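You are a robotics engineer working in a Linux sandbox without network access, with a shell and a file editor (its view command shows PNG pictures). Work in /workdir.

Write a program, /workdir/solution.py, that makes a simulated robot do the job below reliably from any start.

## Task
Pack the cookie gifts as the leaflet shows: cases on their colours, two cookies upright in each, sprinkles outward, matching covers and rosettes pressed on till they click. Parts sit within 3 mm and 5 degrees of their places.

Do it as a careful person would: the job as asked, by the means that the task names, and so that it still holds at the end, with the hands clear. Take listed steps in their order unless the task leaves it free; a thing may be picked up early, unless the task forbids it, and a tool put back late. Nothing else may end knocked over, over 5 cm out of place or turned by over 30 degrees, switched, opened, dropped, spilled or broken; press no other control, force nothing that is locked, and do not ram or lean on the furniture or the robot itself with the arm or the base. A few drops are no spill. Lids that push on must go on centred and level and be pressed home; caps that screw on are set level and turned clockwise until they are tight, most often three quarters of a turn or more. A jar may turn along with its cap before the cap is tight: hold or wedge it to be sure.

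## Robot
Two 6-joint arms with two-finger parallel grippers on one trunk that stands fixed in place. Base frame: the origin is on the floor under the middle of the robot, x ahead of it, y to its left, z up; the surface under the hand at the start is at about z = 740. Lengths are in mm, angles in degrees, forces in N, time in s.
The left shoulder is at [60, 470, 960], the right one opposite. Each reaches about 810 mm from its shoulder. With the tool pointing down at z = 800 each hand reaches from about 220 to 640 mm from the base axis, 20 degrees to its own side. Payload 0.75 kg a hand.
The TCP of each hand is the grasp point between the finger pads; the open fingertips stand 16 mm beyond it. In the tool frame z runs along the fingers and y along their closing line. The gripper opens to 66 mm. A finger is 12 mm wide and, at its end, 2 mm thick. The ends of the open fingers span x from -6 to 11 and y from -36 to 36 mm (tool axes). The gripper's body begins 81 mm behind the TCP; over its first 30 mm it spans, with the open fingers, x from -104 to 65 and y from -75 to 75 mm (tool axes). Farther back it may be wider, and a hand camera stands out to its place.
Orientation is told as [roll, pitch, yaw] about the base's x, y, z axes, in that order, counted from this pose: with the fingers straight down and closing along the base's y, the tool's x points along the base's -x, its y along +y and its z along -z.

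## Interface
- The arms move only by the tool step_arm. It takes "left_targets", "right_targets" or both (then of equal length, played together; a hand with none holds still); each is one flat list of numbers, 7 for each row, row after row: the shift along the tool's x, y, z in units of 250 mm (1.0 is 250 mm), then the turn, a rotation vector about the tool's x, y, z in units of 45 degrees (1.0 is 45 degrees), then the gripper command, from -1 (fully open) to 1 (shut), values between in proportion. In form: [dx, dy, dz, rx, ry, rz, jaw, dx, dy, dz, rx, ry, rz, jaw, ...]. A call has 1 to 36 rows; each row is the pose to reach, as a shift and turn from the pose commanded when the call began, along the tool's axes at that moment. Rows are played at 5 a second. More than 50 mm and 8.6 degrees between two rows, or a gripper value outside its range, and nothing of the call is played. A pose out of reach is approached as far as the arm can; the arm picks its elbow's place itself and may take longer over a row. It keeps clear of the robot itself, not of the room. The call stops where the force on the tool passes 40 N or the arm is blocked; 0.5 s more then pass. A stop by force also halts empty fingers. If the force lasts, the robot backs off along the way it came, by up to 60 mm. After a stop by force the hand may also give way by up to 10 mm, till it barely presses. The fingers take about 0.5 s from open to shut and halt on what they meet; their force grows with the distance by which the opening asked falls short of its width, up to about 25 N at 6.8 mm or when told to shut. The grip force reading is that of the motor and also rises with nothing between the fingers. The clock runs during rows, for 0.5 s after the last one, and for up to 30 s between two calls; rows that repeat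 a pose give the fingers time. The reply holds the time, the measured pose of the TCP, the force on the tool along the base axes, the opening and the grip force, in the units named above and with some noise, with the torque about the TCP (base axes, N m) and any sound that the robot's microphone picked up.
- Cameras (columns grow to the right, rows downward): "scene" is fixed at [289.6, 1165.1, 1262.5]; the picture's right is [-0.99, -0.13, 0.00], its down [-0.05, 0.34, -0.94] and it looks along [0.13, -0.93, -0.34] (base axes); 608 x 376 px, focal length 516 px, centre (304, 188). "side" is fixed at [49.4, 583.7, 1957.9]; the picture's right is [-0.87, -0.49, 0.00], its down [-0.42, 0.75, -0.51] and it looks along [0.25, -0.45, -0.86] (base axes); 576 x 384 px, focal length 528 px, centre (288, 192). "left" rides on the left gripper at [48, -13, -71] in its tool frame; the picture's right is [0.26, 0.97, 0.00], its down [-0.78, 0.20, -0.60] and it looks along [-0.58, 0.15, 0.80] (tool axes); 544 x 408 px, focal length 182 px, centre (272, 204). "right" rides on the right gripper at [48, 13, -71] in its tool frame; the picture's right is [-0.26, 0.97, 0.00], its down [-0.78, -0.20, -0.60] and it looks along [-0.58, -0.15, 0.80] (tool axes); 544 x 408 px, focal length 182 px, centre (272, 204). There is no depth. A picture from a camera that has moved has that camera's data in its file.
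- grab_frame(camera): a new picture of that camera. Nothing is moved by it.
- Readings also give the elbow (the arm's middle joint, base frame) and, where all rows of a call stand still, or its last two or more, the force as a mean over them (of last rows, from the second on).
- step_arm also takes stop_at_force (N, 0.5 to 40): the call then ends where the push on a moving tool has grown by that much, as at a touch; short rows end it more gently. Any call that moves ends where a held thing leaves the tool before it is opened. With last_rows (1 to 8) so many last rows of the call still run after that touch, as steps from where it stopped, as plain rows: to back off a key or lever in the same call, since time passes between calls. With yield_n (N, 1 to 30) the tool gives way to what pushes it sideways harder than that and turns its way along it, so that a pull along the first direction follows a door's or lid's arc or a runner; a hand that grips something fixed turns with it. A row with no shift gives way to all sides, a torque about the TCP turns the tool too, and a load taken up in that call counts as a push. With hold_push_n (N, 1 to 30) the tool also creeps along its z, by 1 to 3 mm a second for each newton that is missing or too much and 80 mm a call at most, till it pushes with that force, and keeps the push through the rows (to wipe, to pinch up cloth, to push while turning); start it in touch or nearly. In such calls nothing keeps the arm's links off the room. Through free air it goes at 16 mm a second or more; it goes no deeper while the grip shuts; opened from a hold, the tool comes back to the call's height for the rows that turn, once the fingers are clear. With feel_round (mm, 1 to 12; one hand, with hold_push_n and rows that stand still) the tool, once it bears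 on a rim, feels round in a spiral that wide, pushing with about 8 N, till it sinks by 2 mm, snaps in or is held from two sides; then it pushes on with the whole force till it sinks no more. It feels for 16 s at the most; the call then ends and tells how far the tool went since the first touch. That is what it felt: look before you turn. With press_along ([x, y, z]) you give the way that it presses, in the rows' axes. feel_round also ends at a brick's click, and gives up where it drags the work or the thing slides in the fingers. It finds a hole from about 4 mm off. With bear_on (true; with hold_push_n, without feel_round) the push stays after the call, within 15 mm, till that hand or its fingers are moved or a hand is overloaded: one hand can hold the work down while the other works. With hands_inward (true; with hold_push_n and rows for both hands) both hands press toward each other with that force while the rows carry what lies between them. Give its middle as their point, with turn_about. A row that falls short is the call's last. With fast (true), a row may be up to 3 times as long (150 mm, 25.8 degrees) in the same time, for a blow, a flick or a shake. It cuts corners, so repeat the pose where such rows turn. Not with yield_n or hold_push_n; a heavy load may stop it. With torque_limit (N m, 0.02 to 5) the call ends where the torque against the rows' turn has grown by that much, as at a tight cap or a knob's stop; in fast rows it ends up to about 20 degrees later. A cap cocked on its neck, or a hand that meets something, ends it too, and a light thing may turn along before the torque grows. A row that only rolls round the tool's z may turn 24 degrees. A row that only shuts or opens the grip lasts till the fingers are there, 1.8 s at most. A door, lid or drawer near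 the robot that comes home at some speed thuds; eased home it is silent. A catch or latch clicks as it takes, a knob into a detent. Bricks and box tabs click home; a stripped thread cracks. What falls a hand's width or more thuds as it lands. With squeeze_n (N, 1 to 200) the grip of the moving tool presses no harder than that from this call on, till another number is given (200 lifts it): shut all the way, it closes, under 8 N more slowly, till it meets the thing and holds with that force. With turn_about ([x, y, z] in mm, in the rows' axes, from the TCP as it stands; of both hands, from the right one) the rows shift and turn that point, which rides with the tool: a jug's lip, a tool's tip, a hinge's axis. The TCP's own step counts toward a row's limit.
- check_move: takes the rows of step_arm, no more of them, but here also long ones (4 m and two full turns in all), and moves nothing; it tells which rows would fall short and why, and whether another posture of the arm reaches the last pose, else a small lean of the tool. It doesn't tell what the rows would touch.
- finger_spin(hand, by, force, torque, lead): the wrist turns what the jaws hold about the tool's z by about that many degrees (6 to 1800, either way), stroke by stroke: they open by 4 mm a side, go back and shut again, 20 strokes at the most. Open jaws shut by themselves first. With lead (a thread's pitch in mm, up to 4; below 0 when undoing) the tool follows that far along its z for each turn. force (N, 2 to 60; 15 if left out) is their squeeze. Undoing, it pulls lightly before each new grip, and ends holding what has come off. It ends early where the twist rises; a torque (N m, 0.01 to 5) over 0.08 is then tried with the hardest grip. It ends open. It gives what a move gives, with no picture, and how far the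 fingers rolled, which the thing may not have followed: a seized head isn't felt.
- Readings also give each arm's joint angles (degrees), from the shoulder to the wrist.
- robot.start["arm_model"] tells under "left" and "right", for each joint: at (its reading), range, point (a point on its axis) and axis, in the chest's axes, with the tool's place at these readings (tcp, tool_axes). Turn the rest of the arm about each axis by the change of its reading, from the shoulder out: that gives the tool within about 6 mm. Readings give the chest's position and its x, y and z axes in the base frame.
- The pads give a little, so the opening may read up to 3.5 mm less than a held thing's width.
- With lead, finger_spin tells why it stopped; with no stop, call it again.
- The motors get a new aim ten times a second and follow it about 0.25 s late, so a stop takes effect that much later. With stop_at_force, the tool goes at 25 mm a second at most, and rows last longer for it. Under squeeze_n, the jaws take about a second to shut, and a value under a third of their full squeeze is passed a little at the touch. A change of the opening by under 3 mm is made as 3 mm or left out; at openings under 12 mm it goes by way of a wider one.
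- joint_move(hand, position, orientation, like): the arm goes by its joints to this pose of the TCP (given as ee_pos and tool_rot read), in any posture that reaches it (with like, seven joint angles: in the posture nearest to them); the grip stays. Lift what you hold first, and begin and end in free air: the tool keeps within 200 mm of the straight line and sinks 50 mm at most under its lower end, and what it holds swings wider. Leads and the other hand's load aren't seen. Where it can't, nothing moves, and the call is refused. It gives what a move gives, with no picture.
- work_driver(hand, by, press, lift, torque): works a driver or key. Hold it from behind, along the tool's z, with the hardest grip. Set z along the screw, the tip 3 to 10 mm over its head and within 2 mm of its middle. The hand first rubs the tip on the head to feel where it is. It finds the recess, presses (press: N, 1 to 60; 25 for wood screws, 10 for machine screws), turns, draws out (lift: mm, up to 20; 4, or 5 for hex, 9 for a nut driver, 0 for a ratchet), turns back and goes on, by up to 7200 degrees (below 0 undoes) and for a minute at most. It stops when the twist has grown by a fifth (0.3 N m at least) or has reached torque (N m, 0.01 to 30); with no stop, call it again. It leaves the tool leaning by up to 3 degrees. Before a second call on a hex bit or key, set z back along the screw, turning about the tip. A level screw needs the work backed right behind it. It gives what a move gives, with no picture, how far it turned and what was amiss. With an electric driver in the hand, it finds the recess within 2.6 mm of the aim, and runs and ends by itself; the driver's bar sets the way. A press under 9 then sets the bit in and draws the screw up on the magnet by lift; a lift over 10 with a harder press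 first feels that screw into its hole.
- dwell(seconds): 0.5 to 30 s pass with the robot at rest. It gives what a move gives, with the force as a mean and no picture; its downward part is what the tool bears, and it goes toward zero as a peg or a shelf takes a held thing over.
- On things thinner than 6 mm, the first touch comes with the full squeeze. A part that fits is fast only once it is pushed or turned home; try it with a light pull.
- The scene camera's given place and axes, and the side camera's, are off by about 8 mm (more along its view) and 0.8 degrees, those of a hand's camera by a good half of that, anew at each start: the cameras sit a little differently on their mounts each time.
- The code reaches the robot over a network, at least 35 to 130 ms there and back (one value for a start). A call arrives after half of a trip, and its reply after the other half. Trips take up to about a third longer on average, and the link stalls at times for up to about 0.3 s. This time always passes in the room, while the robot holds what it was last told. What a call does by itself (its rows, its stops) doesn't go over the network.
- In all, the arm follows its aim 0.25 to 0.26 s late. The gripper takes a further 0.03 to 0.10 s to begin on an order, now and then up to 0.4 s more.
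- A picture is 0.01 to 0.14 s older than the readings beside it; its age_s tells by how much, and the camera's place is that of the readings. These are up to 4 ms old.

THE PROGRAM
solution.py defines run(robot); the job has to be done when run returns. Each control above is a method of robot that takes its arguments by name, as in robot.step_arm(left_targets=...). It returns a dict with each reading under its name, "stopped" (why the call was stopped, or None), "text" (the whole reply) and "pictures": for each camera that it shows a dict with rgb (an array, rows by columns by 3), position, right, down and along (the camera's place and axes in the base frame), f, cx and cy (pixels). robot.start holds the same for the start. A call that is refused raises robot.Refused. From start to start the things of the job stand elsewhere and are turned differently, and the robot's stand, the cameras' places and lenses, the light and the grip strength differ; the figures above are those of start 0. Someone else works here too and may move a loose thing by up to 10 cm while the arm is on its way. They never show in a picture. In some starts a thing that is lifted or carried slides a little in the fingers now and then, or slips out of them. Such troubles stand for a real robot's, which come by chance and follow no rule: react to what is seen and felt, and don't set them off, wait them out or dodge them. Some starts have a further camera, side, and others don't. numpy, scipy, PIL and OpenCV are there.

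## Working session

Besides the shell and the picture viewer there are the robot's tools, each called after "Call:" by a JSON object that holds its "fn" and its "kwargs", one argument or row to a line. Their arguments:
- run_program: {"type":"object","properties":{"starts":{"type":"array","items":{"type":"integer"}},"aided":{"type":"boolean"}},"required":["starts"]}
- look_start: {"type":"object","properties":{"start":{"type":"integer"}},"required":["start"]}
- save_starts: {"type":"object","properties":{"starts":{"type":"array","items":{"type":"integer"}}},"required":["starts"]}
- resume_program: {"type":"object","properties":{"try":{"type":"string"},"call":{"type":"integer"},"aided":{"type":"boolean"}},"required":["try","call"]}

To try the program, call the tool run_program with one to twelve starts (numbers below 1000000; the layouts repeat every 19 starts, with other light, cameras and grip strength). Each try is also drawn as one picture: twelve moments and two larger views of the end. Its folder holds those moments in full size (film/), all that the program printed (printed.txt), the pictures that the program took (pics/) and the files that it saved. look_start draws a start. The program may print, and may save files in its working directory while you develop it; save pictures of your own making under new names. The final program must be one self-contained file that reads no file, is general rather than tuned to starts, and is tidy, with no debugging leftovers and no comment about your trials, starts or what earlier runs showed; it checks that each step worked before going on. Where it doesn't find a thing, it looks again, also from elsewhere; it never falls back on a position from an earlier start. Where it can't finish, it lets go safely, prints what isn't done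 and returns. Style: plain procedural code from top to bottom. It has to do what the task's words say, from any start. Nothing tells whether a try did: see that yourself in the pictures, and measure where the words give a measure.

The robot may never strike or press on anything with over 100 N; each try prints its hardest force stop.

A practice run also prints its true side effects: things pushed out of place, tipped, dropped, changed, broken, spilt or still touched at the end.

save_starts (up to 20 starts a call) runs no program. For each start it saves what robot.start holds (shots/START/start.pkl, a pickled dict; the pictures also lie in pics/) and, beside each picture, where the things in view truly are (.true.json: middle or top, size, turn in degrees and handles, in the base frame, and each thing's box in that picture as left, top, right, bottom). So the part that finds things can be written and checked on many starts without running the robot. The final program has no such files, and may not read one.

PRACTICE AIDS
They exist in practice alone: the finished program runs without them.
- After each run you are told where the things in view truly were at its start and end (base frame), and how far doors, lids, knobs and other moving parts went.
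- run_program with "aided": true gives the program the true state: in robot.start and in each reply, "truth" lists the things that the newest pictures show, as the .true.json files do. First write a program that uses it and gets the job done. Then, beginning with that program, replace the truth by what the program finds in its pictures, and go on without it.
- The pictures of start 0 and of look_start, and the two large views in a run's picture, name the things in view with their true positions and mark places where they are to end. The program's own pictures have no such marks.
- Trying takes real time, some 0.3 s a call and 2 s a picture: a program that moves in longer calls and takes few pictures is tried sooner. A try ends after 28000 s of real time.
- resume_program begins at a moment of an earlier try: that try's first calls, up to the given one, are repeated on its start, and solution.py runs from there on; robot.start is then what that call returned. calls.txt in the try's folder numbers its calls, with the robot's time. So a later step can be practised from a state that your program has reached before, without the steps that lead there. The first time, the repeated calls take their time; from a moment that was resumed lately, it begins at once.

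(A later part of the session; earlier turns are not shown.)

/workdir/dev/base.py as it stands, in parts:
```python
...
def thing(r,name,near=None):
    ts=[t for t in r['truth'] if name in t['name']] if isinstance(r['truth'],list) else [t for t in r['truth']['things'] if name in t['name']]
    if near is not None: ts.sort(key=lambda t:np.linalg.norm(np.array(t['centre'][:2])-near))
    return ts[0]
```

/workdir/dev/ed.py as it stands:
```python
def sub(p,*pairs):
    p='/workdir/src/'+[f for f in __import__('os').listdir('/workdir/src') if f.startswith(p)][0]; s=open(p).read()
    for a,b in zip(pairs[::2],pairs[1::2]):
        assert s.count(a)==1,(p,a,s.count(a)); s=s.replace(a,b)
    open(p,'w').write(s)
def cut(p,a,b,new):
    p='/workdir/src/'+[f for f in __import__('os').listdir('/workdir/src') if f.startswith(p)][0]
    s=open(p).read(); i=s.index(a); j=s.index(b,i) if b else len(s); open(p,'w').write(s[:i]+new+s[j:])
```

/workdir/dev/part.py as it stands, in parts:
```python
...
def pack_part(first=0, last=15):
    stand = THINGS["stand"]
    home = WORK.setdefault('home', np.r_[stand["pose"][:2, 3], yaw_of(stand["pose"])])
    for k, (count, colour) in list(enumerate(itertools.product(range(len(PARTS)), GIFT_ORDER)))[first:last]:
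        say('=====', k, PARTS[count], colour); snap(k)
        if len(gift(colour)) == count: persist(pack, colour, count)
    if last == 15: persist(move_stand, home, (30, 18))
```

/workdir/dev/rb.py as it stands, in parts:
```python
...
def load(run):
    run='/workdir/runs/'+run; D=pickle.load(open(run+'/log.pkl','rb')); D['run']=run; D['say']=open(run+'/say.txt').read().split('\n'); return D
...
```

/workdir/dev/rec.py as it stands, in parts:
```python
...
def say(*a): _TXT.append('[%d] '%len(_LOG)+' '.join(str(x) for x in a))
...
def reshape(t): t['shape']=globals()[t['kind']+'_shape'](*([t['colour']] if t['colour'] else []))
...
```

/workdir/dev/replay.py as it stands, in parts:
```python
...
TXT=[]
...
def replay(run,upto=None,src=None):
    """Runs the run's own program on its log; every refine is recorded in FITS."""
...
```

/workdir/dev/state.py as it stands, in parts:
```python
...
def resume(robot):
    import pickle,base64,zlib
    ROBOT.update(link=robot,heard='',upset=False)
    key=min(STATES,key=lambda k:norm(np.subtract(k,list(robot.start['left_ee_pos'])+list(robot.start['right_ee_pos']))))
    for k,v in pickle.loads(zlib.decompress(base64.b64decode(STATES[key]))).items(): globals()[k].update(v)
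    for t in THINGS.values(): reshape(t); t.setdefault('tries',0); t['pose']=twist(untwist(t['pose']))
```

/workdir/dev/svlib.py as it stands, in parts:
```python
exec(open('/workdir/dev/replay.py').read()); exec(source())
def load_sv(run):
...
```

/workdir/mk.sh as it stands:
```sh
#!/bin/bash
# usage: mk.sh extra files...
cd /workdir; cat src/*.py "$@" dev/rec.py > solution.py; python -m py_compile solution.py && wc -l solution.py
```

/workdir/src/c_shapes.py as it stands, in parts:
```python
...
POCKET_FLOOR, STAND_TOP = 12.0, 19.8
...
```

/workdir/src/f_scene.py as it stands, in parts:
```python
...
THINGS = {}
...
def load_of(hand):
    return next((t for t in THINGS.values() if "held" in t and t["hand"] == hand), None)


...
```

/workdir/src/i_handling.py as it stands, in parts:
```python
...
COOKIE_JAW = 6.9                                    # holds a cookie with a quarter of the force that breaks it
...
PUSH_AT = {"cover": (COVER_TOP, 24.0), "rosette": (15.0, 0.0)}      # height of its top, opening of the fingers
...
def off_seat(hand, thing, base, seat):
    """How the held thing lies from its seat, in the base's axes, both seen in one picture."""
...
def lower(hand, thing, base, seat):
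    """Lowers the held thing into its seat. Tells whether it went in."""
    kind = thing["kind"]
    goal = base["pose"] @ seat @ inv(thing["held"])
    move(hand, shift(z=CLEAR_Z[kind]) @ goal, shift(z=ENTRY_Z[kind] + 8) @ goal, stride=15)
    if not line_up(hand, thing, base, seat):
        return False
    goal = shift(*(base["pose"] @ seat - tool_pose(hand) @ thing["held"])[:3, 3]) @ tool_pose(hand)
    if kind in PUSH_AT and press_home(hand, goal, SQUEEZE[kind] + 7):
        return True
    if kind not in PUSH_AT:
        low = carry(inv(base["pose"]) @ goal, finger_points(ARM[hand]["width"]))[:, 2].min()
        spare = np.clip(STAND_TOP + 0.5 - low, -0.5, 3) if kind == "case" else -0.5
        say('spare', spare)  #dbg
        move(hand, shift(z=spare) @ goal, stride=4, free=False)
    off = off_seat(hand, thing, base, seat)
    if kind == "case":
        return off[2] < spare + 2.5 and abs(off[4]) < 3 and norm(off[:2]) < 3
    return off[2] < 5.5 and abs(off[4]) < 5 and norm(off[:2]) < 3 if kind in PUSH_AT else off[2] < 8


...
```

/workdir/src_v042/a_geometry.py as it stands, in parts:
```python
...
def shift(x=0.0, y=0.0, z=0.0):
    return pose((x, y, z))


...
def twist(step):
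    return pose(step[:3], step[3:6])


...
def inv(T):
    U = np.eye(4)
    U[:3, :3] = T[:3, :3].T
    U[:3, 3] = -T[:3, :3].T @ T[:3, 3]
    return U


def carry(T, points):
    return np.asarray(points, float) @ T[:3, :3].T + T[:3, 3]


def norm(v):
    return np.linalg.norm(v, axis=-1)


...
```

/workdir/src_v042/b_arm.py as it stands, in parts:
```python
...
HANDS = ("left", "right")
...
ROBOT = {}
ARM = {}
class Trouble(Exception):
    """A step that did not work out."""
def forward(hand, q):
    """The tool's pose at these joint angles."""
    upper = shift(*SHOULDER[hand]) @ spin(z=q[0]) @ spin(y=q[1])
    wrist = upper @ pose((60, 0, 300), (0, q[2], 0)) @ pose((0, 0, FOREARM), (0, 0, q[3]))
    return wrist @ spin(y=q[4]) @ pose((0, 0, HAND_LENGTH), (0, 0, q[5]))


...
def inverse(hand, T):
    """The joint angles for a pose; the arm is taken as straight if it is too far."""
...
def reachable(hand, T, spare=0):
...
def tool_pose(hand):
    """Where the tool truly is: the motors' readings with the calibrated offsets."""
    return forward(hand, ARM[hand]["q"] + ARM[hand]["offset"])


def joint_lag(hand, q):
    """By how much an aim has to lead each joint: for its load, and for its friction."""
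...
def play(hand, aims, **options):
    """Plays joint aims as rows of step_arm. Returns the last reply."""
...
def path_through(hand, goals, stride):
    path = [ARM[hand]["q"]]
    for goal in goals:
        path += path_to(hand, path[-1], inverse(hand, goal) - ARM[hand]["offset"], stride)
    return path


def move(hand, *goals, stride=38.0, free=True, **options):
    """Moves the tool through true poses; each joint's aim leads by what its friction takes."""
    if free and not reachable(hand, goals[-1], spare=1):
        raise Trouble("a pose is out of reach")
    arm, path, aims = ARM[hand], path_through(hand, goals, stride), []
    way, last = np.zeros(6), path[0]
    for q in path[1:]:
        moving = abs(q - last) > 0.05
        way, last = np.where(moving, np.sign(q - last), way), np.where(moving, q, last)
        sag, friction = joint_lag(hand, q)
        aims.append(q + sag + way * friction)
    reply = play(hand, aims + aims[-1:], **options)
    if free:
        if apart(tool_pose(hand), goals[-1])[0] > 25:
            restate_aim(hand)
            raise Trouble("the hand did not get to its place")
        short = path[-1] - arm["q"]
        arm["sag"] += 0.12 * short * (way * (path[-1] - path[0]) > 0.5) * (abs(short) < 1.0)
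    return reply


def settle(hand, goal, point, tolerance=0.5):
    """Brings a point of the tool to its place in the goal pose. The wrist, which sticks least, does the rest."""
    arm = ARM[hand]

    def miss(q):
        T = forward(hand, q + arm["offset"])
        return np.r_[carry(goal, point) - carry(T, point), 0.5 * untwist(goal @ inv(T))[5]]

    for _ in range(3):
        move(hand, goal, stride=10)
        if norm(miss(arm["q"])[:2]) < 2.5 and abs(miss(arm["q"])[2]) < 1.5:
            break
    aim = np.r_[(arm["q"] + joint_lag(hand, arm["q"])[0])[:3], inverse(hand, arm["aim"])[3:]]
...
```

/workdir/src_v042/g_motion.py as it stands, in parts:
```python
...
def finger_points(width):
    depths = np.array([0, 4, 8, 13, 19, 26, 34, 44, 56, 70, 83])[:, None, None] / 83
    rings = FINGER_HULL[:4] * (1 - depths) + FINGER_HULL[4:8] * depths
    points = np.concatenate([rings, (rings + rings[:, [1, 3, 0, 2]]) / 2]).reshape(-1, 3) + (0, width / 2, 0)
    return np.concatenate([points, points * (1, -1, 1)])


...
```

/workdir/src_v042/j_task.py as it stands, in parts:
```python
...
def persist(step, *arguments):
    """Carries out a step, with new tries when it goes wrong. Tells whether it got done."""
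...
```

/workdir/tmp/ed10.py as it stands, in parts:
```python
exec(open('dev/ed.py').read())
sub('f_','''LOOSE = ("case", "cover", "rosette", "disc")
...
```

```bash
cd /workdir && grep -n "" runs/042_start109/say.txt | sed -n '1,400p' | awk -F'[][]' '$2>=196 && $2<=262' | cut -c1-170; python - <<'EOF'
exec(open('/workdir/dev/rb.py').read())
D=load('042_start109')
for n in list(range(218,233))+list(range(345,356)):
    nm,kw,r=D['log'][n-1]
    if nm=='step_arm': print(n,len(kw.get('right_targets',kw.get('left_targets')))//7,r['right_ee_pos'],r['right_ft_force'],r['right_width'],r['right_grip_force'],r.get('heard'),r['stopped'])
    else: print(n,nm)
EOF
```

```text
122:[196] PLACED cookie 6 [-1.1 -0.9  2.  -1.7 -1.4  1.6] share 0.71 col 0.96 n 253
123:[196] fit pink case [ 0.3 -0.2 -0.1  0.  -0.   0.5] share 0.70 col 0.89 n 401 
124:[196] ===== 4 cookie teal
125:[200] fit rack 1 [ 1.3 -0.5  0.3  0.   0.   0.2] share 0.72 col 0.96 n 436 
126:[200] sprinkles 1 0.43
127:[200] DELIVER cookie 3 right lean 0 cost 0
128:[204] fit rack 1 [ 0.   0.2 -0.2  0.   0.  -0.2] share 0.73 col 0.97 n 499 
129:[206] fit rack 1 [-0.9  0.2 -0.3  0.   0.   0.1] share 0.71 col 0.98 n 415 
130:[209] closed 7.9 6.6
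131:[211] held [ 0.6  0.   0.   0.  -0.  -0. ] share 0.83 col 0.50 n 12 w 7.9
132:[212] lookouts 15 [203, 198, 185]
133:[214] held [-0.8  0.  -0.   0.  -0.5 -0. ] share 1.00 col 0.50 n 12 w 7.9
134:[214] fit teal case [ 0.4  0.5 -0.1  0.   0.  -0.3] share 0.98 col 0.84 n 221 
135:[222] held [-0.2 -0.   0.   0.   0.3  0. ] share 0.83 col 0.50 n 12 w 7.9
136:[222] fit teal case [-0.1 -0.3  0.1 -0.  -0.   0. ] share 0.92 col 0.87 n 142 
137:[222]   OFF [ 0.4  0.1 25.3  0.1  0.  -0.1] [ 0.5  0.5 25.2  0.1  0.  -0.1]
138:[228] held [-0.2 -0.   0.   0.   0.4  0. ] share 0.92 col 0.50 n 12 w 7.9
139:[228] fit teal case [-0.   0.   0.1 -0.   0.   0. ] share 0.93 col 0.84 n 141 
140:[228]   OFF [-0.3  0.2 24.9  0.2  0.4 -0.3] [-0.3  0.2 24.8  0.2  0.4 -0.3]
141:[228] spare -0.5
142:[230] TROUBLE stopped in row 9 (right hand): the held thing left the tool; the commanded pose is now the measured one crash
143:[230] DROPPED cookie 3 [330.99 -92.41 760.62]
144:[241] fit stand [-0.3 -0.4 -0.1 -0.   0.  -0.2] share 0.83 col 0.80 n 2078 
145:[241] in slot teal case 0 [ 0.6  0.1 -1.2  1.2  0.1 -0.2] share 0.47 col 0.44 n 457
146:[241] in slot teal case -11 [ 0.8  1.1  0.4  2.1 -0.  -0.7] share 0.57 col 0.47 n 560
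147:[241] in slot teal case 11 [ 0.5  0.6 -0.4  1.5  0.9  2.1] share 0.46 col 0.34 n 368
148:[241] in slot teal case 0 [-0.8 -0.2  0.5 -0.8  0.3  0.4] share 0.36 col 0.47 n 474
149:[241] in slot teal case -11 [-0.4  0.1  0.7 -1.9 -0.9  3.4] share 0.40 col 0.38 n 353
150:[241] in slot teal case 11 [ 0.4  0.5 -0.7 -0.8  1.1  0.7] share 0.52 col 0.44 n 407
151:[241] fallen flat 0.83 any 1.10 tilt 78 [327. -93. 782.]
152:[241] fit cookie 3 [-6.   0.2 -0.5  1.4 12.  -2.9] share 0.55 col 0.55 n 537 
153:[244] fit cookie 3 [-3.9  4.1  1.5  0.   0.   7.4] share 0.42 col 0.58 n 90 BAD
154:[244] fit cookie 3 [10.8 -3.8  0.   0.   0.  -8.5] share 0.53 col 0.40 n 129 BAD
155:[253] fit stand [-0.  -0.   0.1  0.   0.   0. ] share 0.82 col 0.81 n 2097 
156:[253] in slot teal case 0 [ 0.9 -0.  -0.7  1.2 -0.4 -1.1] share 0.45 col 0.44 n 468
157:[253] in slot teal case -11 [ 0.6  1.   0.4  1.8  0.3 -0.6] share 0.51 col 0.41 n 574
158:[253] in slot teal case 11 [ 0.8  0.2 -0.4  0.1  0.3  0.7] share 0.44 col 0.40 n 378
159:[253] in slot teal case 0 [-0.1  0.3  0.8 -0.6 -0.6  1. ] share 0.36 col 0.48 n 456
160:[253] in slot teal case -11 [-0.6  0.1  0.8 -1.9 -1.   3.6] share 0.39 col 0.39 n 348
161:[253] in slot teal case 11 [ 0.3  0.3 -0.9 -1.1  1.4  1.1] share 0.50 col 0.41 n 422
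162:[253] fallen flat 0.87 any 1.00 tilt 85 [270.  12. 763.]
163:[253] fit cookie 3 [  -1.8 -107.6  -54.6   22.6  160.9   -0.2] share 0.48 col 0.52 n 498 BAD
218 2 [330.3, -79.6, 840.0] [0.0, 1.1, -0.9] 7.9 6.3 None None
219 2 [331.0, -80.0, 840.4] [-0.2, 1.1, 0.4] 7.9 6.5 None None
220 2 [330.4, -79.5, 840.0] [2.7, 3.7, 0.2] 7.9 6.8 None None
221 2 [330.3, -79.6, 840.0] [2.0, 2.0, -1.8] 7.9 6.0 None None
222 grab_frame
223 2 [330.3, -79.9, 839.3] [6.0, 9.1, -2.4] 7.9 6.5 None None
224 2 [331.3, -80.3, 839.3] [-0.6, 0.1, -0.3] 7.9 6.0 None None
225 2 [330.8, -79.6, 839.2] [-3.0, -4.8, -1.3] 7.9 6.4 None None
226 2 [331.2, -79.6, 839.5] [-1.7, -2.1, 0.0] 7.9 6.5 None None
227 2 [330.7, -80.2, 839.7] [-0.5, -1.3, -1.8] 7.9 6.3 None None
228 grab_frame
229 9 [331.0, -80.1, 813.0] [1.2, 0.9, 2.7] 6.6 10.7 crash stopped in row 9 (right hand): the held thing left the tool; the commanded pose is now the measured one
230 joint_move
231 1 [331.1, -80.1, 812.9] [0.9, 1.2, -0.3] 19.1 0.0 None None
232 7 [331.4, -79.0, 877.2] [0.9, 0.1, -4.6] 19.1 0.0 None None
345 11 [329.5, -79.0, 847.0] [0.3, 2.1, 3.6] 7.9 6.5 None None
346 3 [329.8, -80.7, 838.4] [0.0, 1.5, 2.2] 7.9 6.3 None None
347 2 [329.6, -81.1, 838.6] [0.8, 0.9, -1.6] 7.9 6.5 None None
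348 grab_frame
349 2 [329.9, -82.2, 838.6] [-1.6, -2.6, -1.2] 7.9 6.5 None None
350 2 [330.1, -82.0, 838.8] [-1.2, -0.7, -0.4] 7.9 6.3 None None
351 2 [330.2, -81.9, 838.9] [-0.5, -0.6, -0.3] 7.9 6.5 None None
352 grab_frame
353 9 [329.6, -82.4, 811.9] [-0.2, -0.2, 0.0] 7.3 0.1 crash stopped in row 9 (right hand): the held thing left the tool; the commanded pose is now the measured one
354 joint_move
355 1 [329.9, -82.4, 812.0] [2.2, 3.4, -0.6] 19.1 0.1 None None
```

```bash
cd /workdir && cat tmp/b10.py; ls runs/042_start109; cat dev/mkres2.py dev/part.py dev/x15.py
```

```text
import pickle,glob,numpy as np
D=pickle.load(open('runs/042_start109/log.pkl','rb'))
for n in (229,467): print(D['log'][n-1][2]['text'][330:900].replace('\n',' | '),'\n')
tot=0; rows=[]
for p in sorted(glob.glob('runs/0[234]*/log.pkl')):
    L=pickle.load(open(p,'rb'))['log']; last={}
    for n,(name,kw,r) in enumerate(L,1):
        for h in ('left','right'):
            if h+'_targets' not in kw or h+'_width' not in r: continue
            jaw=(1-kw[h+'_targets'][-1])*33; w,g=r[h+'_width'],r[h+'_grip_force']
            if abs(jaw-6.9)<.01:
                if h in last:
                    dz=r[h+'_ee_pos'][2]-last[h][2]
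                    if dz<-15 and len(kw[h+'_targets'])//7 in (8,9,10) and r[h+'_ee_pos'][2]<828: tot+=1; rows.append((dz,r[h+'_ft_force'][2],g-last[h][1],p[5:-8],n))
                    if abs(g-last[h][1])>2.5: print(p[5:-8],n,h,len(kw[h+'_targets'])//7,'w',last[h][0],w,'g',last[h][1],g,'dz %.1f'%dz,'z',r[h+'_ee_pos'][2],r[h+'_ft_force'],r.get('heard'),(r['stopped'] or '')[:20])
                last[h]=(w,g,r[h+'_ee_pos'][2])
            else: last.pop(h,None)
print(tot); A=np.array([x[:3] for x in rows]); print(np.percentile(A,[0,5,25,50,75,95,100],axis=0).round(1))
calls.txt
film
film.png
log.pkl
pics
printed.txt
say.txt
solution.py
# mkres2.py TAG run... : state of each run at that snapshot tag, chosen by the robot's time
import sys,pickle,base64,zlib
S={}
for run in sys.argv[2:]:
    D=pickle.load(open(f'/workdir/runs/{run}/log.pkl','rb')); base=len(open(f'/workdir/runs/{run}/calls.txt').read().strip().split('\n'))-len(D['log'])
    n=[k for k,v in D['snap'].items() if v[0]==int(sys.argv[1])][0]
    st=pickle.loads(D['snap'][n][1])
    for t in st['THINGS'].values(): t['shape']=None
    r=[x[2] for x in D['log'][:n] if 'time' in x[2]][-1]
    S[tuple(r['left_ee_pos']+r['right_ee_pos'])]=base64.b64encode(zlib.compress(pickle.dumps(st))).decode(); print(run,n+base)
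open('/workdir/dev/state.py','w').write(f'''
STATES={S!r}
def resume(robot):
    import pickle,base64,zlib
    ROBOT.update(link=robot,heard='',upset=False)
    key=min(STATES,key=lambda k:norm(np.subtract(k,list(robot.start['left_ee_pos'])+list(robot.start['right_ee_pos']))))
    for k,v in pickle.loads(zlib.decompress(base64.b64decode(STATES[key]))).items(): globals()[k].update(v)
    for t in THINGS.values(): reshape(t); t.setdefault('tries',0); t['pose']=twist(untwist(t['pose']))
''')

WORK={}
def pack_part(first=0, last=15):
    stand = THINGS["stand"]
    home = WORK.setdefault('home', np.r_[stand["pose"][:2, 3], yaw_of(stand["pose"])])
    for k, (count, colour) in list(enumerate(itertools.product(range(len(PARTS)), GIFT_ORDER)))[first:last]:
        say('=====', k, PARTS[count], colour); snap(k)
        if len(gift(colour)) == count: persist(pack, colour, count)
    if last == 15: persist(move_stand, home, (30, 18))
def run(robot):
    resume(robot); pack_part(9,15)
    for hand in HANDS: persist(park, hand)
```

```bash
cd /workdir && cat > dev/mkres3.py <<'EOF'
# mkres3.py run call : state after replaying the run up to that call
exec(open('/workdir/dev/replay.py').read())
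import base64,zlib
RUN,CALL=sys.argv[1],int(sys.argv[2])
replay('/workdir/runs/'+RUN,upto=CALL)
print(TXT[-4:])
st=pickle.loads(pickle.dumps(dict(ARM=ARM,THINGS=THINGS)))
for t in st['THINGS'].values(): t['shape']=None
r=[x[2] for x in F.log if 'time' in x[2]][-1]
S={tuple(r['left_ee_pos']+r['right_ee_pos']):base64.b64encode(zlib.compress(pickle.dumps(st))).decode()}
s=open('/workdir/dev/state.py').read(); open('/workdir/dev/state.py','w').write(f'\nSTATES={S!r}\n'+s[s.index('def resume'):])
EOF
python dev/mkres3.py 042_start109 228; python - <<'EOF'
import pickle,numpy as np
np.set_printoptions(precision=2,suppress=True,linewidth=200)
D=pickle.load(open('/workdir/runs/042_start109/log.pkl','rb'))
kw=D['log'][228][1]; print(np.reshape(kw['right_targets'],(-1,7))*[250,250,250,45,45,45,1])
EOF
```

```text
Trouble: the red case has moved.
Trouble: the red case has moved.
replay: log ended
['held [-0.2 -0.   0.   0.   0.4  0. ] share 0.92 col 0.50 n 12 w 7.9', 'fit teal case [-0.   0.   0.1  0.  -0.   0. ] share 0.93 col 0.84 n 141 ', '  OFF [-0.3  0.2 24.9  0.2  0.4 -0.3] [-0.3  0.2 24.8  0.2  0.4 -0.3]', 'spare -0.5']
[[ 2.56  1.42 10.03 -0.53  0.65 -0.07  0.79]
 [ 2.6   1.57 13.05 -0.54  0.65 -0.08  0.79]
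 [ 2.65  1.75 16.67 -0.54  0.65 -0.09  0.79]
 [ 2.7   1.95 20.59 -0.55  0.64 -0.11  0.79]
 [ 2.75  2.14 24.51 -0.56  0.64 -0.12  0.79]
 [ 2.8   2.32 28.13 -0.57  0.63 -0.14  0.79]
 [ 2.84  2.47 31.15 -0.58  0.63 -0.15  0.79]
 [ 2.87  2.58 33.29 -0.58  0.63 -0.16  0.79]
 [ 2.87  2.58 33.29 -0.58  0.63 -0.16  0.79]]
```

```bash
cd /workdir && cat > dev/x16.py <<'EOF'
def run(robot):
    resume(robot)
    hand='right'; thing=load_of(hand); base=THINGS['teal case']
    rows=np.array([[ 2.56,1.42,10.03,-0.53,0.65,-0.07],[ 2.6,1.57,13.05,-0.54,0.65,-0.08],[ 2.65,1.75,16.67,-0.54,0.65,-0.09],[ 2.7,1.95,20.59,-0.55,0.64,-0.11],[ 2.75,2.14,24.51,-0.56,0.64,-0.12],[ 2.8,2.32,28.13,-0.57,0.63,-0.14],[ 2.84,2.47,31.15,-0.58,0.63,-0.15],[ 2.87,2.58,33.29,-0.58,0.63,-0.16],[3,2.9,39.3,-.58,.63,-.18]])
    A=ARM[hand]['aim']; ARM[hand]['jaw']=COOKIE_JAW
    def rep(z,r):
        robot.grab_frame(camera=hand)
        T=ROBOT['truth']; ck=min([t for t in T if 'gift cookie' in t['name']],key=lambda t:norm(np.subtract(t['centre'][:2],thing['pose'][:2,3]))); cs=[t for t in T if t['name']=='teal cookie case'][0]
        print('%.0f'%z,r['right_ee_pos'],r['right_ft_force'],r['right_width'],r['right_grip_force'],r.get('heard'),'| ck',ck['centre'],ck['yaw'],ck['tilt'],'case',cs['centre'],cs['yaw'])
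    for z in [10,16,20,23,26,28,29,30,31,32,33,34,35,36,37]:
        row=np.array([np.interp(z,rows[:,2],rows[:,k]) for k in range(6)])
        q=inverse(hand,A@twist(row))
        try: r=play(hand,[q,q])
        except Trouble as t: print(z,t,ROBOT['heard']); break
        rep(z,r)
EOF
./mk.sh dev/state.py dev/x16.py
```

```text
2230 solution.py
```

Call:
{"fn": "resume_program", "kwargs": {
  "try": "042_start109",
  "call": 228,
  "aided": true
}}

```text
start 109: the program ran to its end; ended at 392 s after 30 calls; force stops 0; side effects: cg cookie is still touched; picture: runs/043_start109/film.png
truly, at the start (base frame, mm): gift display stand middle [478.0, 67.0, 758.0], turned -89.0 degrees; pink cookie case middle [376.0, -66.0, 760.0], turned -15.0 degrees; gift cookie middle [448.0, 296.0, 780.0], turned -89.0 degrees; gift cookie middle [455.0, -164.0, 780.0], turned -89.0 degrees; red cookie case middle [336.0, 67.0, 760.0], turned 105.0 degrees; gift cookie middle [484.0, 297.0, 780.0], turned -89.0 degrees; gift cookie middle [491.0, -163.0, 780.0], turned -89.0 degrees; teal cookie case middle [317.0, 273.0, 760.0], turned -123.0 degrees; gift cookie middle [520.0, 297.0, 780.0], turned -89.0 degrees; gift cookie middle [527.0, -162.0, 780.0], turned -89.0 degrees; pink striped cover middle [613.0, -200.0, 774.0], turned -145.0 degrees; gold rosette middle [479.0, 380.0, 755.0], turned -117.0 degrees; red striped cover middle [350.0, -319.0, 774.0], turned -100.0 degrees; gold rosette middle [598.0, 366.0, 755.0], turned 113.0 degrees; teal striped cover middle [371.0, -221.0, 774.0], turned -24.0 degrees; gold rosette middle [336.0, 413.0, 755.0], turned -145.0 degrees
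truly, at the end (base frame, mm): gift display stand middle [341.0, 3.0, 758.0], turned -88.0 degrees; pink cookie case middle [338.0, 94.0, 772.0], turned -88.0 degrees; gift cookie middle [325.0, 93.0, 790.0], turned -88.0 degrees; gift cookie middle [331.0, -89.0, 790.0], turned -88.0 degrees; red cookie case middle [340.0, 4.0, 772.0], turned 92.0 degrees; gift cookie middle [484.0, 297.0, 780.0], turned -89.0 degrees; gift cookie middle [491.0, -163.0, 780.0], turned -89.0 degrees; teal cookie case middle [345.0, -89.0, 772.0], turned -88.0 degrees; gift cookie middle [520.0, 297.0, 781.0], turned -89.0 degrees; gift cookie middle [527.0, -162.0, 781.0], turned -89.0 degrees; pink striped cover middle [613.0, -200.0, 774.0], turned -145.0 degrees; gold rosette middle [479.0, 380.0, 755.0], turned -117.0 degrees; red striped cover middle [350.0, -319.0, 774.0], turned -100.0 degrees; gold rosette middle [598.0, 366.0, 755.0], turned 113.0 degrees; teal striped cover middle [371.0, -221.0, 774.0], turned -24.0 degrees; gold rosette middle [336.0, 413.0, 755.0], turned -145.0 degrees
10 [331.0, -80.2, 838.2] [1.0, 1.3, 2.5] 7.9 7.0 None | ck [331.0, -88.0, 808.0] -88.0 89 case [345.0, -89.0, 772.0] -88.0
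16 [331.6, -80.8, 830.6] [0.0, 1.0, 2.8] 7.9 6.0 None | ck [332.0, -89.0, 800.0] -88.0 89 case [345.0, -89.0, 772.0] -88.0
20 [331.4, -81.1, 827.5] [0.8, 0.9, 2.8] 7.9 6.6 None | ck [332.0, -89.0, 797.0] -88.0 89 case [345.0, -89.0, 772.0] -88.0
23 [330.9, -81.8, 824.5] [-0.1, 1.2, 2.9] 7.9 6.2 None | ck [331.0, -90.0, 794.0] -88.0 89 case [345.0, -89.0, 772.0] -88.0
26 [331.1, -81.6, 821.3] [1.2, 0.6, 3.2] 7.9 6.4 None | ck [331.0, -90.0, 791.0] -88.0 89 case [345.0, -89.0, 772.0] -88.0
28 [330.9, -81.7, 820.1] [-2.5, -2.2, 5.5] 7.9 6.1 None | ck [331.0, -90.0, 790.0] -88.0 89 case [345.0, -89.0, 772.0] -88.0
29 [331.0, -81.7, 820.1] [-2.5, -4.2, 6.4] 7.9 6.5 None | ck [331.0, -90.0, 790.0] -88.0 89 case [345.0, -89.0, 772.0] -88.0
30 [331.4, -81.1, 820.0] [-1.9, -1.8, 7.4] 7.9 6.8 None | ck [332.0, -89.0, 790.0] -88.0 89 case [345.0, -89.0, 772.0] -88.0
31 [331.6, -81.1, 818.7] [-3.0, -2.7, 7.6] 7.9 6.5 None | ck [332.0, -89.0, 790.0] -88.0 89 case [345.0, -89.0, 772.0] -88.0
32 [331.4, -80.5, 817.6] [-2.2, -3.3, 7.2] 7.9 6.3 None | ck [332.0, -89.0, 790.0] -88.0 88 case [345.0, -89.0, 772.0] -88.0
33 [331.4, -79.9, 817.1] [-2.2, -2.3, 8.5] 7.9 7.3 None | ck [332.0, -89.0, 790.0] -88.0 89 case [345.0, -89.0, 772.0] -88.0
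34 [331.5, -79.4, 816.6] [-1.3, 0.7, 7.5] 7.9 7.1 None | ck [332.0, -89.0, 790.0] -88.0 88 case [345.0, -89.0, 772.0] -88.0
35 [331.1, -79.7, 814.5] [-3.2, -4.1, 8.3] 7.9 6.6 None | ck [331.0, -89.0, 790.0] -88.0 89 case [345.0, -89.0, 772.0] -88.0
36 [331.1, -79.7, 814.0] [-2.6, -3.6, 6.9] 7.9 6.8 None | ck [331.0, -89.0, 790.0] -88.0 89 case [345.0, -89.0, 772.0] -88.0
37 [330.8, -80.0, 813.1] [-1.9, -3.1, 7.6] 7.9 7.1 None | ck [331.0, -89.0, 790.0] -88.0 89 case [345.0, -89.0, 772.0] -88.0
```

```bash
cd /workdir && python - <<'EOF'
exec(open('/workdir/dev/rb.py').read())
D=load('042_start109')
for n in (204,206,207,208,209,210): 
    nm,kw,r=D['log'][n-1]; print(n,nm,r.get('right_ee_pos'),r.get('right_width'))
seen=set()
for f in D['fits']:
    if f['n']<231 and f['n']>120 and f['n'] not in seen:
        seen.add(f['n']); T=f['things']
        print(f['n'],f['view']['hand'],f['name'],'tool z %.1f'%f['view']['tool'][2,3],'read',D['log'][f['n']-1][2].get(f['view']['hand']+'_ee_pos'),'stand %.1f teal %.1f rack1 %.1f rack2 %.1f'%tuple(T[k][0][2,3] for k in ('stand','teal case','rack 1','rack 2')),'fit z %.1f'%f['pose'][2,3])
EOF
```

```text
204 grab_frame None None
206 grab_frame None None
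207 step_arm [454.6, -157.4, 806.3] 20.1
208 step_arm [454.9, -156.9, 806.3] 20.1
209 step_arm [456.0, -156.1, 806.4] 7.9
210 step_arm [456.0, -156.2, 836.2] 7.9
124 left teal case tool z 805.5 read None stand 747.6 teal 778.3 rack1 749.4 rack2 749.4 fit z 778.1
127 left teal case tool z 822.6 read None stand 747.6 teal 795.2 rack1 749.4 rack2 749.4 fit z 795.3
134 left teal case tool z 799.9 read None stand 747.8 teal 772.6 rack1 749.4 rack2 749.4 fit z 772.6
137 left teal case tool z 801.0 read None stand 747.7 teal 773.7 rack1 749.4 rack2 749.4 fit z 773.7
139 left teal case tool z 786.8 read None stand 747.7 teal 759.5 rack1 749.4 rack2 749.4 fit z 759.4
142 left teal case tool z 834.8 read None stand 747.8 teal 759.8 rack1 749.4 rack2 749.4 fit z 759.2
146 left red case tool z 829.0 read None stand 747.1 teal 759.1 rack1 749.4 rack2 749.4 fit z 748.7
148 left red case tool z 800.8 read None stand 747.1 teal 759.1 rack1 749.4 rack2 749.4 fit z 749.0
153 left red case tool z 805.0 read None stand 747.1 teal 759.1 rack1 749.4 rack2 749.4 fit z 777.5
156 left red case tool z 826.6 read None stand 747.1 teal 759.1 rack1 749.4 rack2 749.4 fit z 799.1
162 left red case tool z 797.4 read None stand 746.9 teal 758.9 rack1 749.4 rack2 749.4 fit z 769.9
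164 left red case tool z 786.8 read None stand 747.1 teal 759.1 rack1 749.4 rack2 749.4 fit z 759.2
167 left red case tool z 840.6 read None stand 747.2 teal 759.2 rack1 749.4 rack2 749.4 fit z 759.0
170 left rack 2 tool z 879.0 read None stand 747.2 teal 759.2 rack1 749.4 rack2 749.4 fit z 748.3
174 left rack 2 tool z 863.3 read None stand 747.2 teal 759.2 rack1 749.4 rack2 748.2 fit z 750.1
176 left rack 2 tool z 834.4 read None stand 747.2 teal 759.2 rack1 749.4 rack2 750.1 fit z 749.5
181 left cookie 6 tool z 838.3 read None stand 747.2 teal 759.2 rack1 749.4 rack2 749.7 fit z 784.1
184 left cookie 6 tool z 886.7 read None stand 747.2 teal 759.2 rack1 749.4 rack2 749.7 fit z 832.6
191 left cookie 6 tool z 841.1 read None stand 747.5 teal 759.5 rack1 749.4 rack2 749.7 fit z 787.0
193 left cookie 6 tool z 817.4 read None stand 747.5 teal 759.5 rack1 749.4 rack2 749.7 fit z 763.2
196 left cookie 6 tool z 871.0 read None stand 747.5 teal 759.5 rack1 749.4 rack2 749.7 fit z 764.6
200 right rack 1 tool z 880.1 read None stand 747.4 teal 759.4 rack1 749.4 rack2 749.7 fit z 749.6
204 right rack 1 tool z 865.8 read None stand 747.4 teal 759.4 rack1 749.7 rack2 749.7 fit z 749.5
206 right rack 1 tool z 833.8 read None stand 747.4 teal 759.4 rack1 749.5 rack2 749.7 fit z 749.3
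211 right cookie 3 tool z 839.3 read None stand 747.4 teal 759.4 rack1 749.2 rack2 749.7 fit z 784.0
214 right cookie 3 tool z 890.5 read None stand 747.4 teal 759.4 rack1 749.2 rack2 749.7 fit z 835.1
222 right cookie 3 tool z 843.0 read None stand 747.3 teal 759.3 rack1 749.2 rack2 749.7 fit z 787.7
228 right cookie 3 tool z 842.7 read None stand 747.3 teal 759.4 rack1 749.2 rack2 749.7 fit z 787.4
```

```bash
cd /workdir && python - <<'EOF'
exec(open('dev/ed.py').read())
sub('b_','''def move(hand, *goals, stride=38.0, free=True, **options):
    """Moves the tool through true poses; each joint's aim leads by what its friction takes."""
    if free and not reachable(hand, goals[-1], spare=1):
        raise Trouble("a pose is out of reach")
    arm, path, aims = ARM[hand], path_through(hand, goals, stride), []
    way, last = np.zeros(6), path[0]
    for q in path[1:]:
        moving = abs(q - last) > 0.05
        way, last = np.where(moving, np.sign(q - last), way), np.where(moving, q, last)
        sag, friction = joint_lag(hand, q)
        aims.append(q + sag + way * friction)
    reply = play(hand, aims + aims[-1:], **options)
    if free:
''','''def aims_along(hand, path):
    """Joint aims for a path, each leading by what its friction takes, and the way that each joint goes at last."""
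    aims, way, last = [], np.zeros(6), path[0]
    for q in path[1:]:
        moving = abs(q - last) > 0.05
        way, last = np.where(moving, np.sign(q - last), way), np.where(moving, q, last)
        sag, friction = joint_lag(hand, q)
        aims.append(q + sag + way * friction)
    return aims, way


def move(hand, *goals, stride=38.0, free=True):
    """Moves the tool through true poses. Through free air, it has to get there."""
    if free and not reachable(hand, goals[-1], spare=1):
        raise Trouble("a pose is out of reach")
    arm, path = ARM[hand], path_through(hand, goals, stride)
    aims, way = aims_along(hand, path)
    play(hand, aims + aims[-1:])
    if free:
''')
sub('b_','''(abs(short) < 1.0)
    return reply
''','''(abs(short) < 1.0)


def touch_down(hand, goal, feel):
    """Lowers the tool toward a goal, the last so many mm in small steps, until its load bears on something."""
    path = path_through(hand, [goal], 1.6)
    heights = [forward(hand, q + ARM[hand]["offset"])[2, 3] for q in path[1:]]
    aims, first = aims_along(hand, path)[0], sum(z > goal[2, 3] + feel for z in heights)
    pushes = []
    for k in range(first, len(aims)):
        force = play(hand, (aims[k:k + 1] if pushes else aims[:k + 1]) + [aims[k]])[hand + "_ft_force"][2]
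        pushes.append(force / 2 + tool_pose(hand)[2, 3] - heights[k])    # it shows as a force, and as a lag
        say('  touch %.1f force %.1f lag %.1f' % (tool_pose(hand)[2, 3] - goal[2, 3], force, tool_pose(hand)[2, 3] - heights[k]))  #dbg
        if pushes[-1] > np.median(pushes[:3]) + 3:
            break
''')
sub('i_','''    if kind not in PUSH_AT:
        low = carry(inv(base["pose"]) @ goal, finger_points(ARM[hand]["width"]))[:, 2].min()
        spare = np.clip(STAND_TOP + 0.5 - low, -0.5, 3) if kind == "case" else -0.5
        say('spare', spare)  #dbg
        move(hand, shift(z=spare) @ goal, stride=4, free=False)
    off = off_seat(hand, thing, base, seat)
    if kind == "case":
        return off[2] < spare + 2.5 and abs(off[4]) < 3 and norm(off[:2]) < 3
    return off[2] < 5.5 and abs(off[4]) < 5 and norm(off[:2]) < 3 if kind in PUSH_AT else off[2] < 8
''','''    if kind in PUSH_AT:
        off = off_seat(hand, thing, base, seat)
        return off[2] < 5.5 and abs(off[4]) < 5 and norm(off[:2]) < 3
    if kind == "case":                              # the fingertips have to stay over the stand's top
        low = carry(inv(base["pose"]) @ goal, finger_points(ARM[hand]["width"]))[:, 2].min()
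        spare = np.clip(STAND_TOP + 0.5 - low, -0.5, 3)
        move(hand, shift(z=spare) @ goal, stride=4, free=False)
        off = off_seat(hand, thing, base, seat)
        return off[2] < spare + 2.5 and abs(off[4]) < 3 and norm(off[:2]) < 3
    touch_down(hand, shift(z=-3) @ goal, 14)        # a cookie may have slid down unseen, and breaks if forced back
    return off_seat(hand, thing, base, seat)[2] < 11
''')
EOF
grep -n "= move(\|return move(\|move(.*stop_at\|move(.*squeeze" src/*.py; python dev/mkres2.py 3 042_start109 042_start100 042_start103; cat > dev/x17.py <<'EOF'
def run(robot):
    resume(robot); pack_part(3,9)
    for hand in HANDS: persist(park, hand)
EOF
./mk.sh dev/state.py dev/part.py dev/x17.py
```

```text
src/g_motion.py:96:        return move(hand, goal, stride=12)
src/g_motion.py:101:    return move(hand, *[raised(hand, T, z) for T in ends if T[2, 3] < z - 2], goal, stride=28 if load else 38)
042_start109 167
042_start100 155
042_start103 146
2248 solution.py
```

Call:
{"fn": "resume_program", "kwargs": {
  "try": "042_start109",
  "call": 167
}}

```text
start 109: the program ran to its end; ended at 636 s after 251 calls; force stops 0; side effects: none; picture: runs/044_start109/film.png
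truly, at the start (base frame, mm): gift display stand middle [478.0, 67.0, 758.0], turned -89.0 degrees; pink cookie case middle [376.0, -66.0, 760.0], turned -15.0 degrees; gift cookie middle [448.0, 296.0, 780.0], turned -89.0 degrees; gift cookie middle [455.0, -164.0, 780.0], turned -89.0 degrees; red cookie case middle [336.0, 67.0, 760.0], turned 105.0 degrees; gift cookie middle [484.0, 297.0, 780.0], turned -89.0 degrees; gift cookie middle [491.0, -163.0, 780.0], turned -89.0 degrees; teal cookie case middle [317.0, 273.0, 760.0], turned -123.0 degrees; gift cookie middle [520.0, 297.0, 780.0], turned -89.0 degrees; gift cookie middle [527.0, -162.0, 780.0], turned -89.0 degrees; pink striped cover middle [613.0, -200.0, 774.0], turned -145.0 degrees; gold rosette middle [479.0, 380.0, 755.0], turned -117.0 degrees; red striped cover middle [350.0, -319.0, 774.0], turned -100.0 degrees; gold rosette middle [598.0, 366.0, 755.0], turned 113.0 degrees; teal striped cover middle [371.0, -221.0, 774.0], turned -24.0 degrees; gold rosette middle [336.0, 413.0, 755.0], turned -145.0 degrees
truly, at the end (base frame, mm): gift display stand middle [341.0, 3.0, 758.0], turned -88.0 degrees; pink cookie case middle [338.0, 94.0, 772.0], turned -88.0 degrees; gift cookie middle [324.0, 94.0, 790.0], turned -88.0 degrees; gift cookie middle [331.0, -89.0, 790.0], turned -88.0 degrees; red cookie case middle [340.0, 4.0, 772.0], turned 92.0 degrees; gift cookie middle [353.0, 5.0, 790.0], turned 92.0 degrees; gift cookie middle [327.0, 3.0, 790.0], turned -88.0 degrees; teal cookie case middle [345.0, -89.0, 772.0], turned -88.0 degrees; gift cookie middle [351.0, 94.0, 790.0], turned 92.0 degrees; gift cookie middle [358.0, -88.0, 790.0], turned 93.0 degrees; pink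 striped cover middle [613.0, -200.0, 774.0], turned -145.0 degrees; gold rosette middle [479.0, 380.0, 755.0], turned -117.0 degrees; red striped cover middle [350.0, -319.0, 774.0], turned -100.0 degrees; gold rosette middle [598.0, 366.0, 755.0], turned 113.0 degrees; teal striped cover middle [371.0, -221.0, 774.0], turned -24.0 degrees; gold rosette middle [336.0, 413.0, 755.0], turned -145.0 degrees
```

```bash
cd /workdir; grep -E "touch|OFF|PLACED|=====" runs/044_start109/say.txt | sed 's/^\[[0-9]*\] *//' | awk '/^touch/{printf "%s:%s/%s ",$2,$4,$6; next}{print ""; printf "%s  ", substr($0,1,90)}'
```

```text
===== 3 cookie pink  
OFF [ 1.3  0.2 25.2  0.2 -0.7 -0.1] [ 1.1  0.4 25.1  0.2 -0.7 -0.1]  
OFF [-0.2 -0.1 25.   0.4 -0.4  0. ] [-0.3 -0.  24.9  0.4 -0.4  0. ]  14.6:2.8/0.6 12.8:3.3/0.4 11.2:2.2/0.4 9.5:2.9/0.2 7.7:2.8/-0.1 6.1:2.5/-0.3 4.3:3.7/-0.7 3.0:5.9/-0.8 2.9:5.4/0.3 2.9:7.6/1.3 
OFF [ 0.1  0.  -0.1  0.4 -0.5 -0. ] [ 0.2  0.2 -0.2  0.4 -0.5 -0. ]  
PLACED cookie 6 [-0.3  0.2  0.2 -1.3 -1.2  1.4] share 0.71 col 0.93 n 252  
===== 4 cookie teal  
OFF [-0.6 -0.1 26.   0.1  0.2  0.1] [-0.5  0.1 25.9  0.1  0.2  0.1]  13.0:2.8/-0.7 11.8:2.3/-0.3 9.3:1.9/-1.3 9.1:2.5/0.0 8.4:5.8/0.8 8.3:6.8/2.1 
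OFF [-0.4 -0.1  5.3  0.1 -0.1  0.1] [-0.3 -0.1  5.2  0.1 -0.1  0.1]  
PLACED cookie 3 [-0.2  0.7 -0.7  0.2 -1.5 -0.1] share 0.75 col 0.86 n 229  
===== 5 cookie red  
OFF [-0.9  0.2 26.2  0.1  0.4  0. ] [-0.8  0.4 26.1  0.1  0.4  0. ]  
OFF [-0.2 -0.1 26.5 -0.1  0.2 -0. ] [-0.2 -0.  26.4 -0.1  0.2 -0. ]  13.6:2.1/0.4 12.8:2.9/1.2 11.8:2.9/1.7 9.2:2.3/0.5 7.5:2.2/0.1 6.8:2.1/0.9 5.2:2.7/0.5 3.9:3.3/0.4 3.6:1.1/1.2 3.1:3.3/1.6 2.1:4.9/1.4 2.0:5.6/2.0 
OFF [-0.3 -0.4 -1.  -0.1  0.1 -0. ] [-0.2 -0.4 -1.  -0.1  0.1 -0. ]  
PLACED cookie 2 [ 1.   0.4 -0.6  0.1  0.4 -0.4] share 0.68 col 0.93 n 210  
===== 6 cookie pink  
OFF [ 0.5 -0.3 25.3 -0.4 -0.5  0. ] [ 0.5 -0.5 25.3 -0.4 -0.5  0.1]  13.5:2.1/0.2 11.5:2.3/-0.3 10.2:2.3/-0.1 7.9:2.3/-0.9 6.8:3.1/-0.6 5.1:1.9/-0.9 4.9:2.2/0.1 4.0:2.9/0.4 3.9:5.9/1.4 
OFF [ 0.3  0.5  0.9 -0.3 -0.7  0. ] [ 0.3  0.3  0.9 -0.3 -0.7  0. ]  
PLACED cookie 4 [ 0.1 -0.1  0.7  1.2  0.5  0.4] share 0.73 col 0.87 n 207  
===== 7 cookie teal  
OFF [-0.1  0.  24.3 -0.2 -0.2 -0. ] [-0.2 -0.1 24.4 -0.2 -0.2 -0. ]  12.8:3.5/-0.9 11.2:1.7/-1.0 10.6:1.9/-0.0 8.7:2.3/-0.4 7.4:2.4/-0.3 6.2:2.3/-0.1 5.3:4.2/0.4 3.9:2.2/0.3 3.4:6.3/0.9 
OFF [ 0.7  0.4  0.4 -0.1 -0.2 -0.1] [ 0.6  0.4  0.5 -0.1 -0.2 -0.1]  
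PLACED cookie 1 [-0.5  1.   1.6  1.5 -1.3  0.2] share 0.79 col 0.95 n 257  
===== 8 cookie red  
OFF [-0.8  0.3 24.9 -0.3  0.1  0. ] [-0.7  0.2 24.9 -0.3  0.1  0. ]  
OFF [ 0.  -0.9 25.4 -0.4 -0.1 -0.1] [-0.  -0.7 25.4 -0.4 -0.1 -0.1]  
OFF [-0.3 -0.2 25.3 -0.3  0.  -0.2] [-0.4 -0.2 25.3 -0.3  0.  -0.2]  13.5:2.2/0.1 11.6:3.4/-0.3 9.6:1.8/-0.8 8.8:1.5/-0.1 5.9:0.9/-1.5 5.8:2.2/-0.3 5.4:2.4/0.6 3.8:2.3/0.2 2.2:2.8/-0.3 2.0:4.9/0.4 2.0:5.6/1.3 2.0:5.9/2.0 
OFF [-0.7 -0.4 -1.  -0.4 -0.1 -0.1] [-0.7 -0.6 -1.  -0.4 -0.1 -0.1]  
PLACED cookie 5 [ 0.9 -0.2  0.5 -0.  -0.6 -1.1] share 0.61 col 0.94 n 183  
```

```bash
cd /workdir && cat > mkfinal.sh <<'EOF'
#!/bin/bash
cd /workdir; cat src/*.py | grep -v '#dbg$' > ${1:-solution.py}; python -m py_compile ${1:-solution.py} && wc -l ${1:-solution.py}
EOF
chmod +x mkfinal.sh; ./mkfinal.sh tmp/final.py; awk 'length>120{print FILENAME": "FNR": "length": "$0}' tmp/final.py; grep -nE "\bsay\(|\bsnap\(|\btruth\b" tmp/final.py; python -m pyflakes tmp/final.py 2>&1 | head; python - <<'EOF'
import ast,collections
s=open('/workdir/tmp/final.py').read(); t=ast.parse(s)
use=collections.Counter(n.id for n in ast.walk(t) if isinstance(n,ast.Name) and isinstance(n.ctx,ast.Load))
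for n in t.body:
    if isinstance(n,(ast.FunctionDef,ast.ClassDef)) and not use[n.name]: print('unused def',n.name)
    if isinstance(n,ast.Assign):
        for x in ast.walk(n.targets[0]):
            if isinstance(x,ast.Name) and not use[x.id]: print('unused const',x.id)
for f in ast.walk(t):
    if isinstance(f,ast.FunctionDef):
        L={n.id for n in ast.walk(f) if isinstance(n,ast.Name) and isinstance(n.ctx,ast.Load)}
        for n in ast.walk(f):
            if isinstance(n,ast.Name) and isinstance(n.ctx,ast.Store) and n.id not in L and n.id!='_': print('unused local',f.name,n.id)
        for a in f.args.args:
            if a.arg not in L: print('unused arg',f.name,a.arg)
EOF
```

```text
2154 tmp/final.py
tmp/final.py: 679: 122:         x, fits = adjust(sighting, lambda x: [inv(given @ twist(x))], spread, (24, 12, 6, 3, 2.5), np.array(start, float))
tmp/final.py: 964: 123:     ways += [(hinge @ pose(turn=np.cross((0, 0, angle), outward)) @ inv(hinge) @ flat, ANY_WAY)] * int(beyond < extent + 6)
tmp/final.py: 1268: 121:         if room_for_hand(place @ grasp, OPENING[thing["kind"]], obstacles) > 3 and room_for_body(targets[k] @ grasp) > 6:
tmp/final.py: 1738: 123:     goals = [thing["pose"] @ level(0, 0, height, turn) @ spin(y=lean) @ shift(np.clip(-lean / 3, -6, 6)) @ DOWN @ inv(TIPS)
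tmp/final.py: 2030: 121:     move_stand(np.array([THINGS["board"]["pose"][0, 3] - BOARD_SIZE[0] / 2 + 50, 0, yaw + wrap(90 - yaw, 180)]), (22, 9))
tmp/final.py: 2154: 125:         print(f"Not done: the {colour} gift lacks its {', '.join(lacking)}." if lacking else f"The {colour} gift is packed.")
python3.13: No module named pyflakes
unused def run
```

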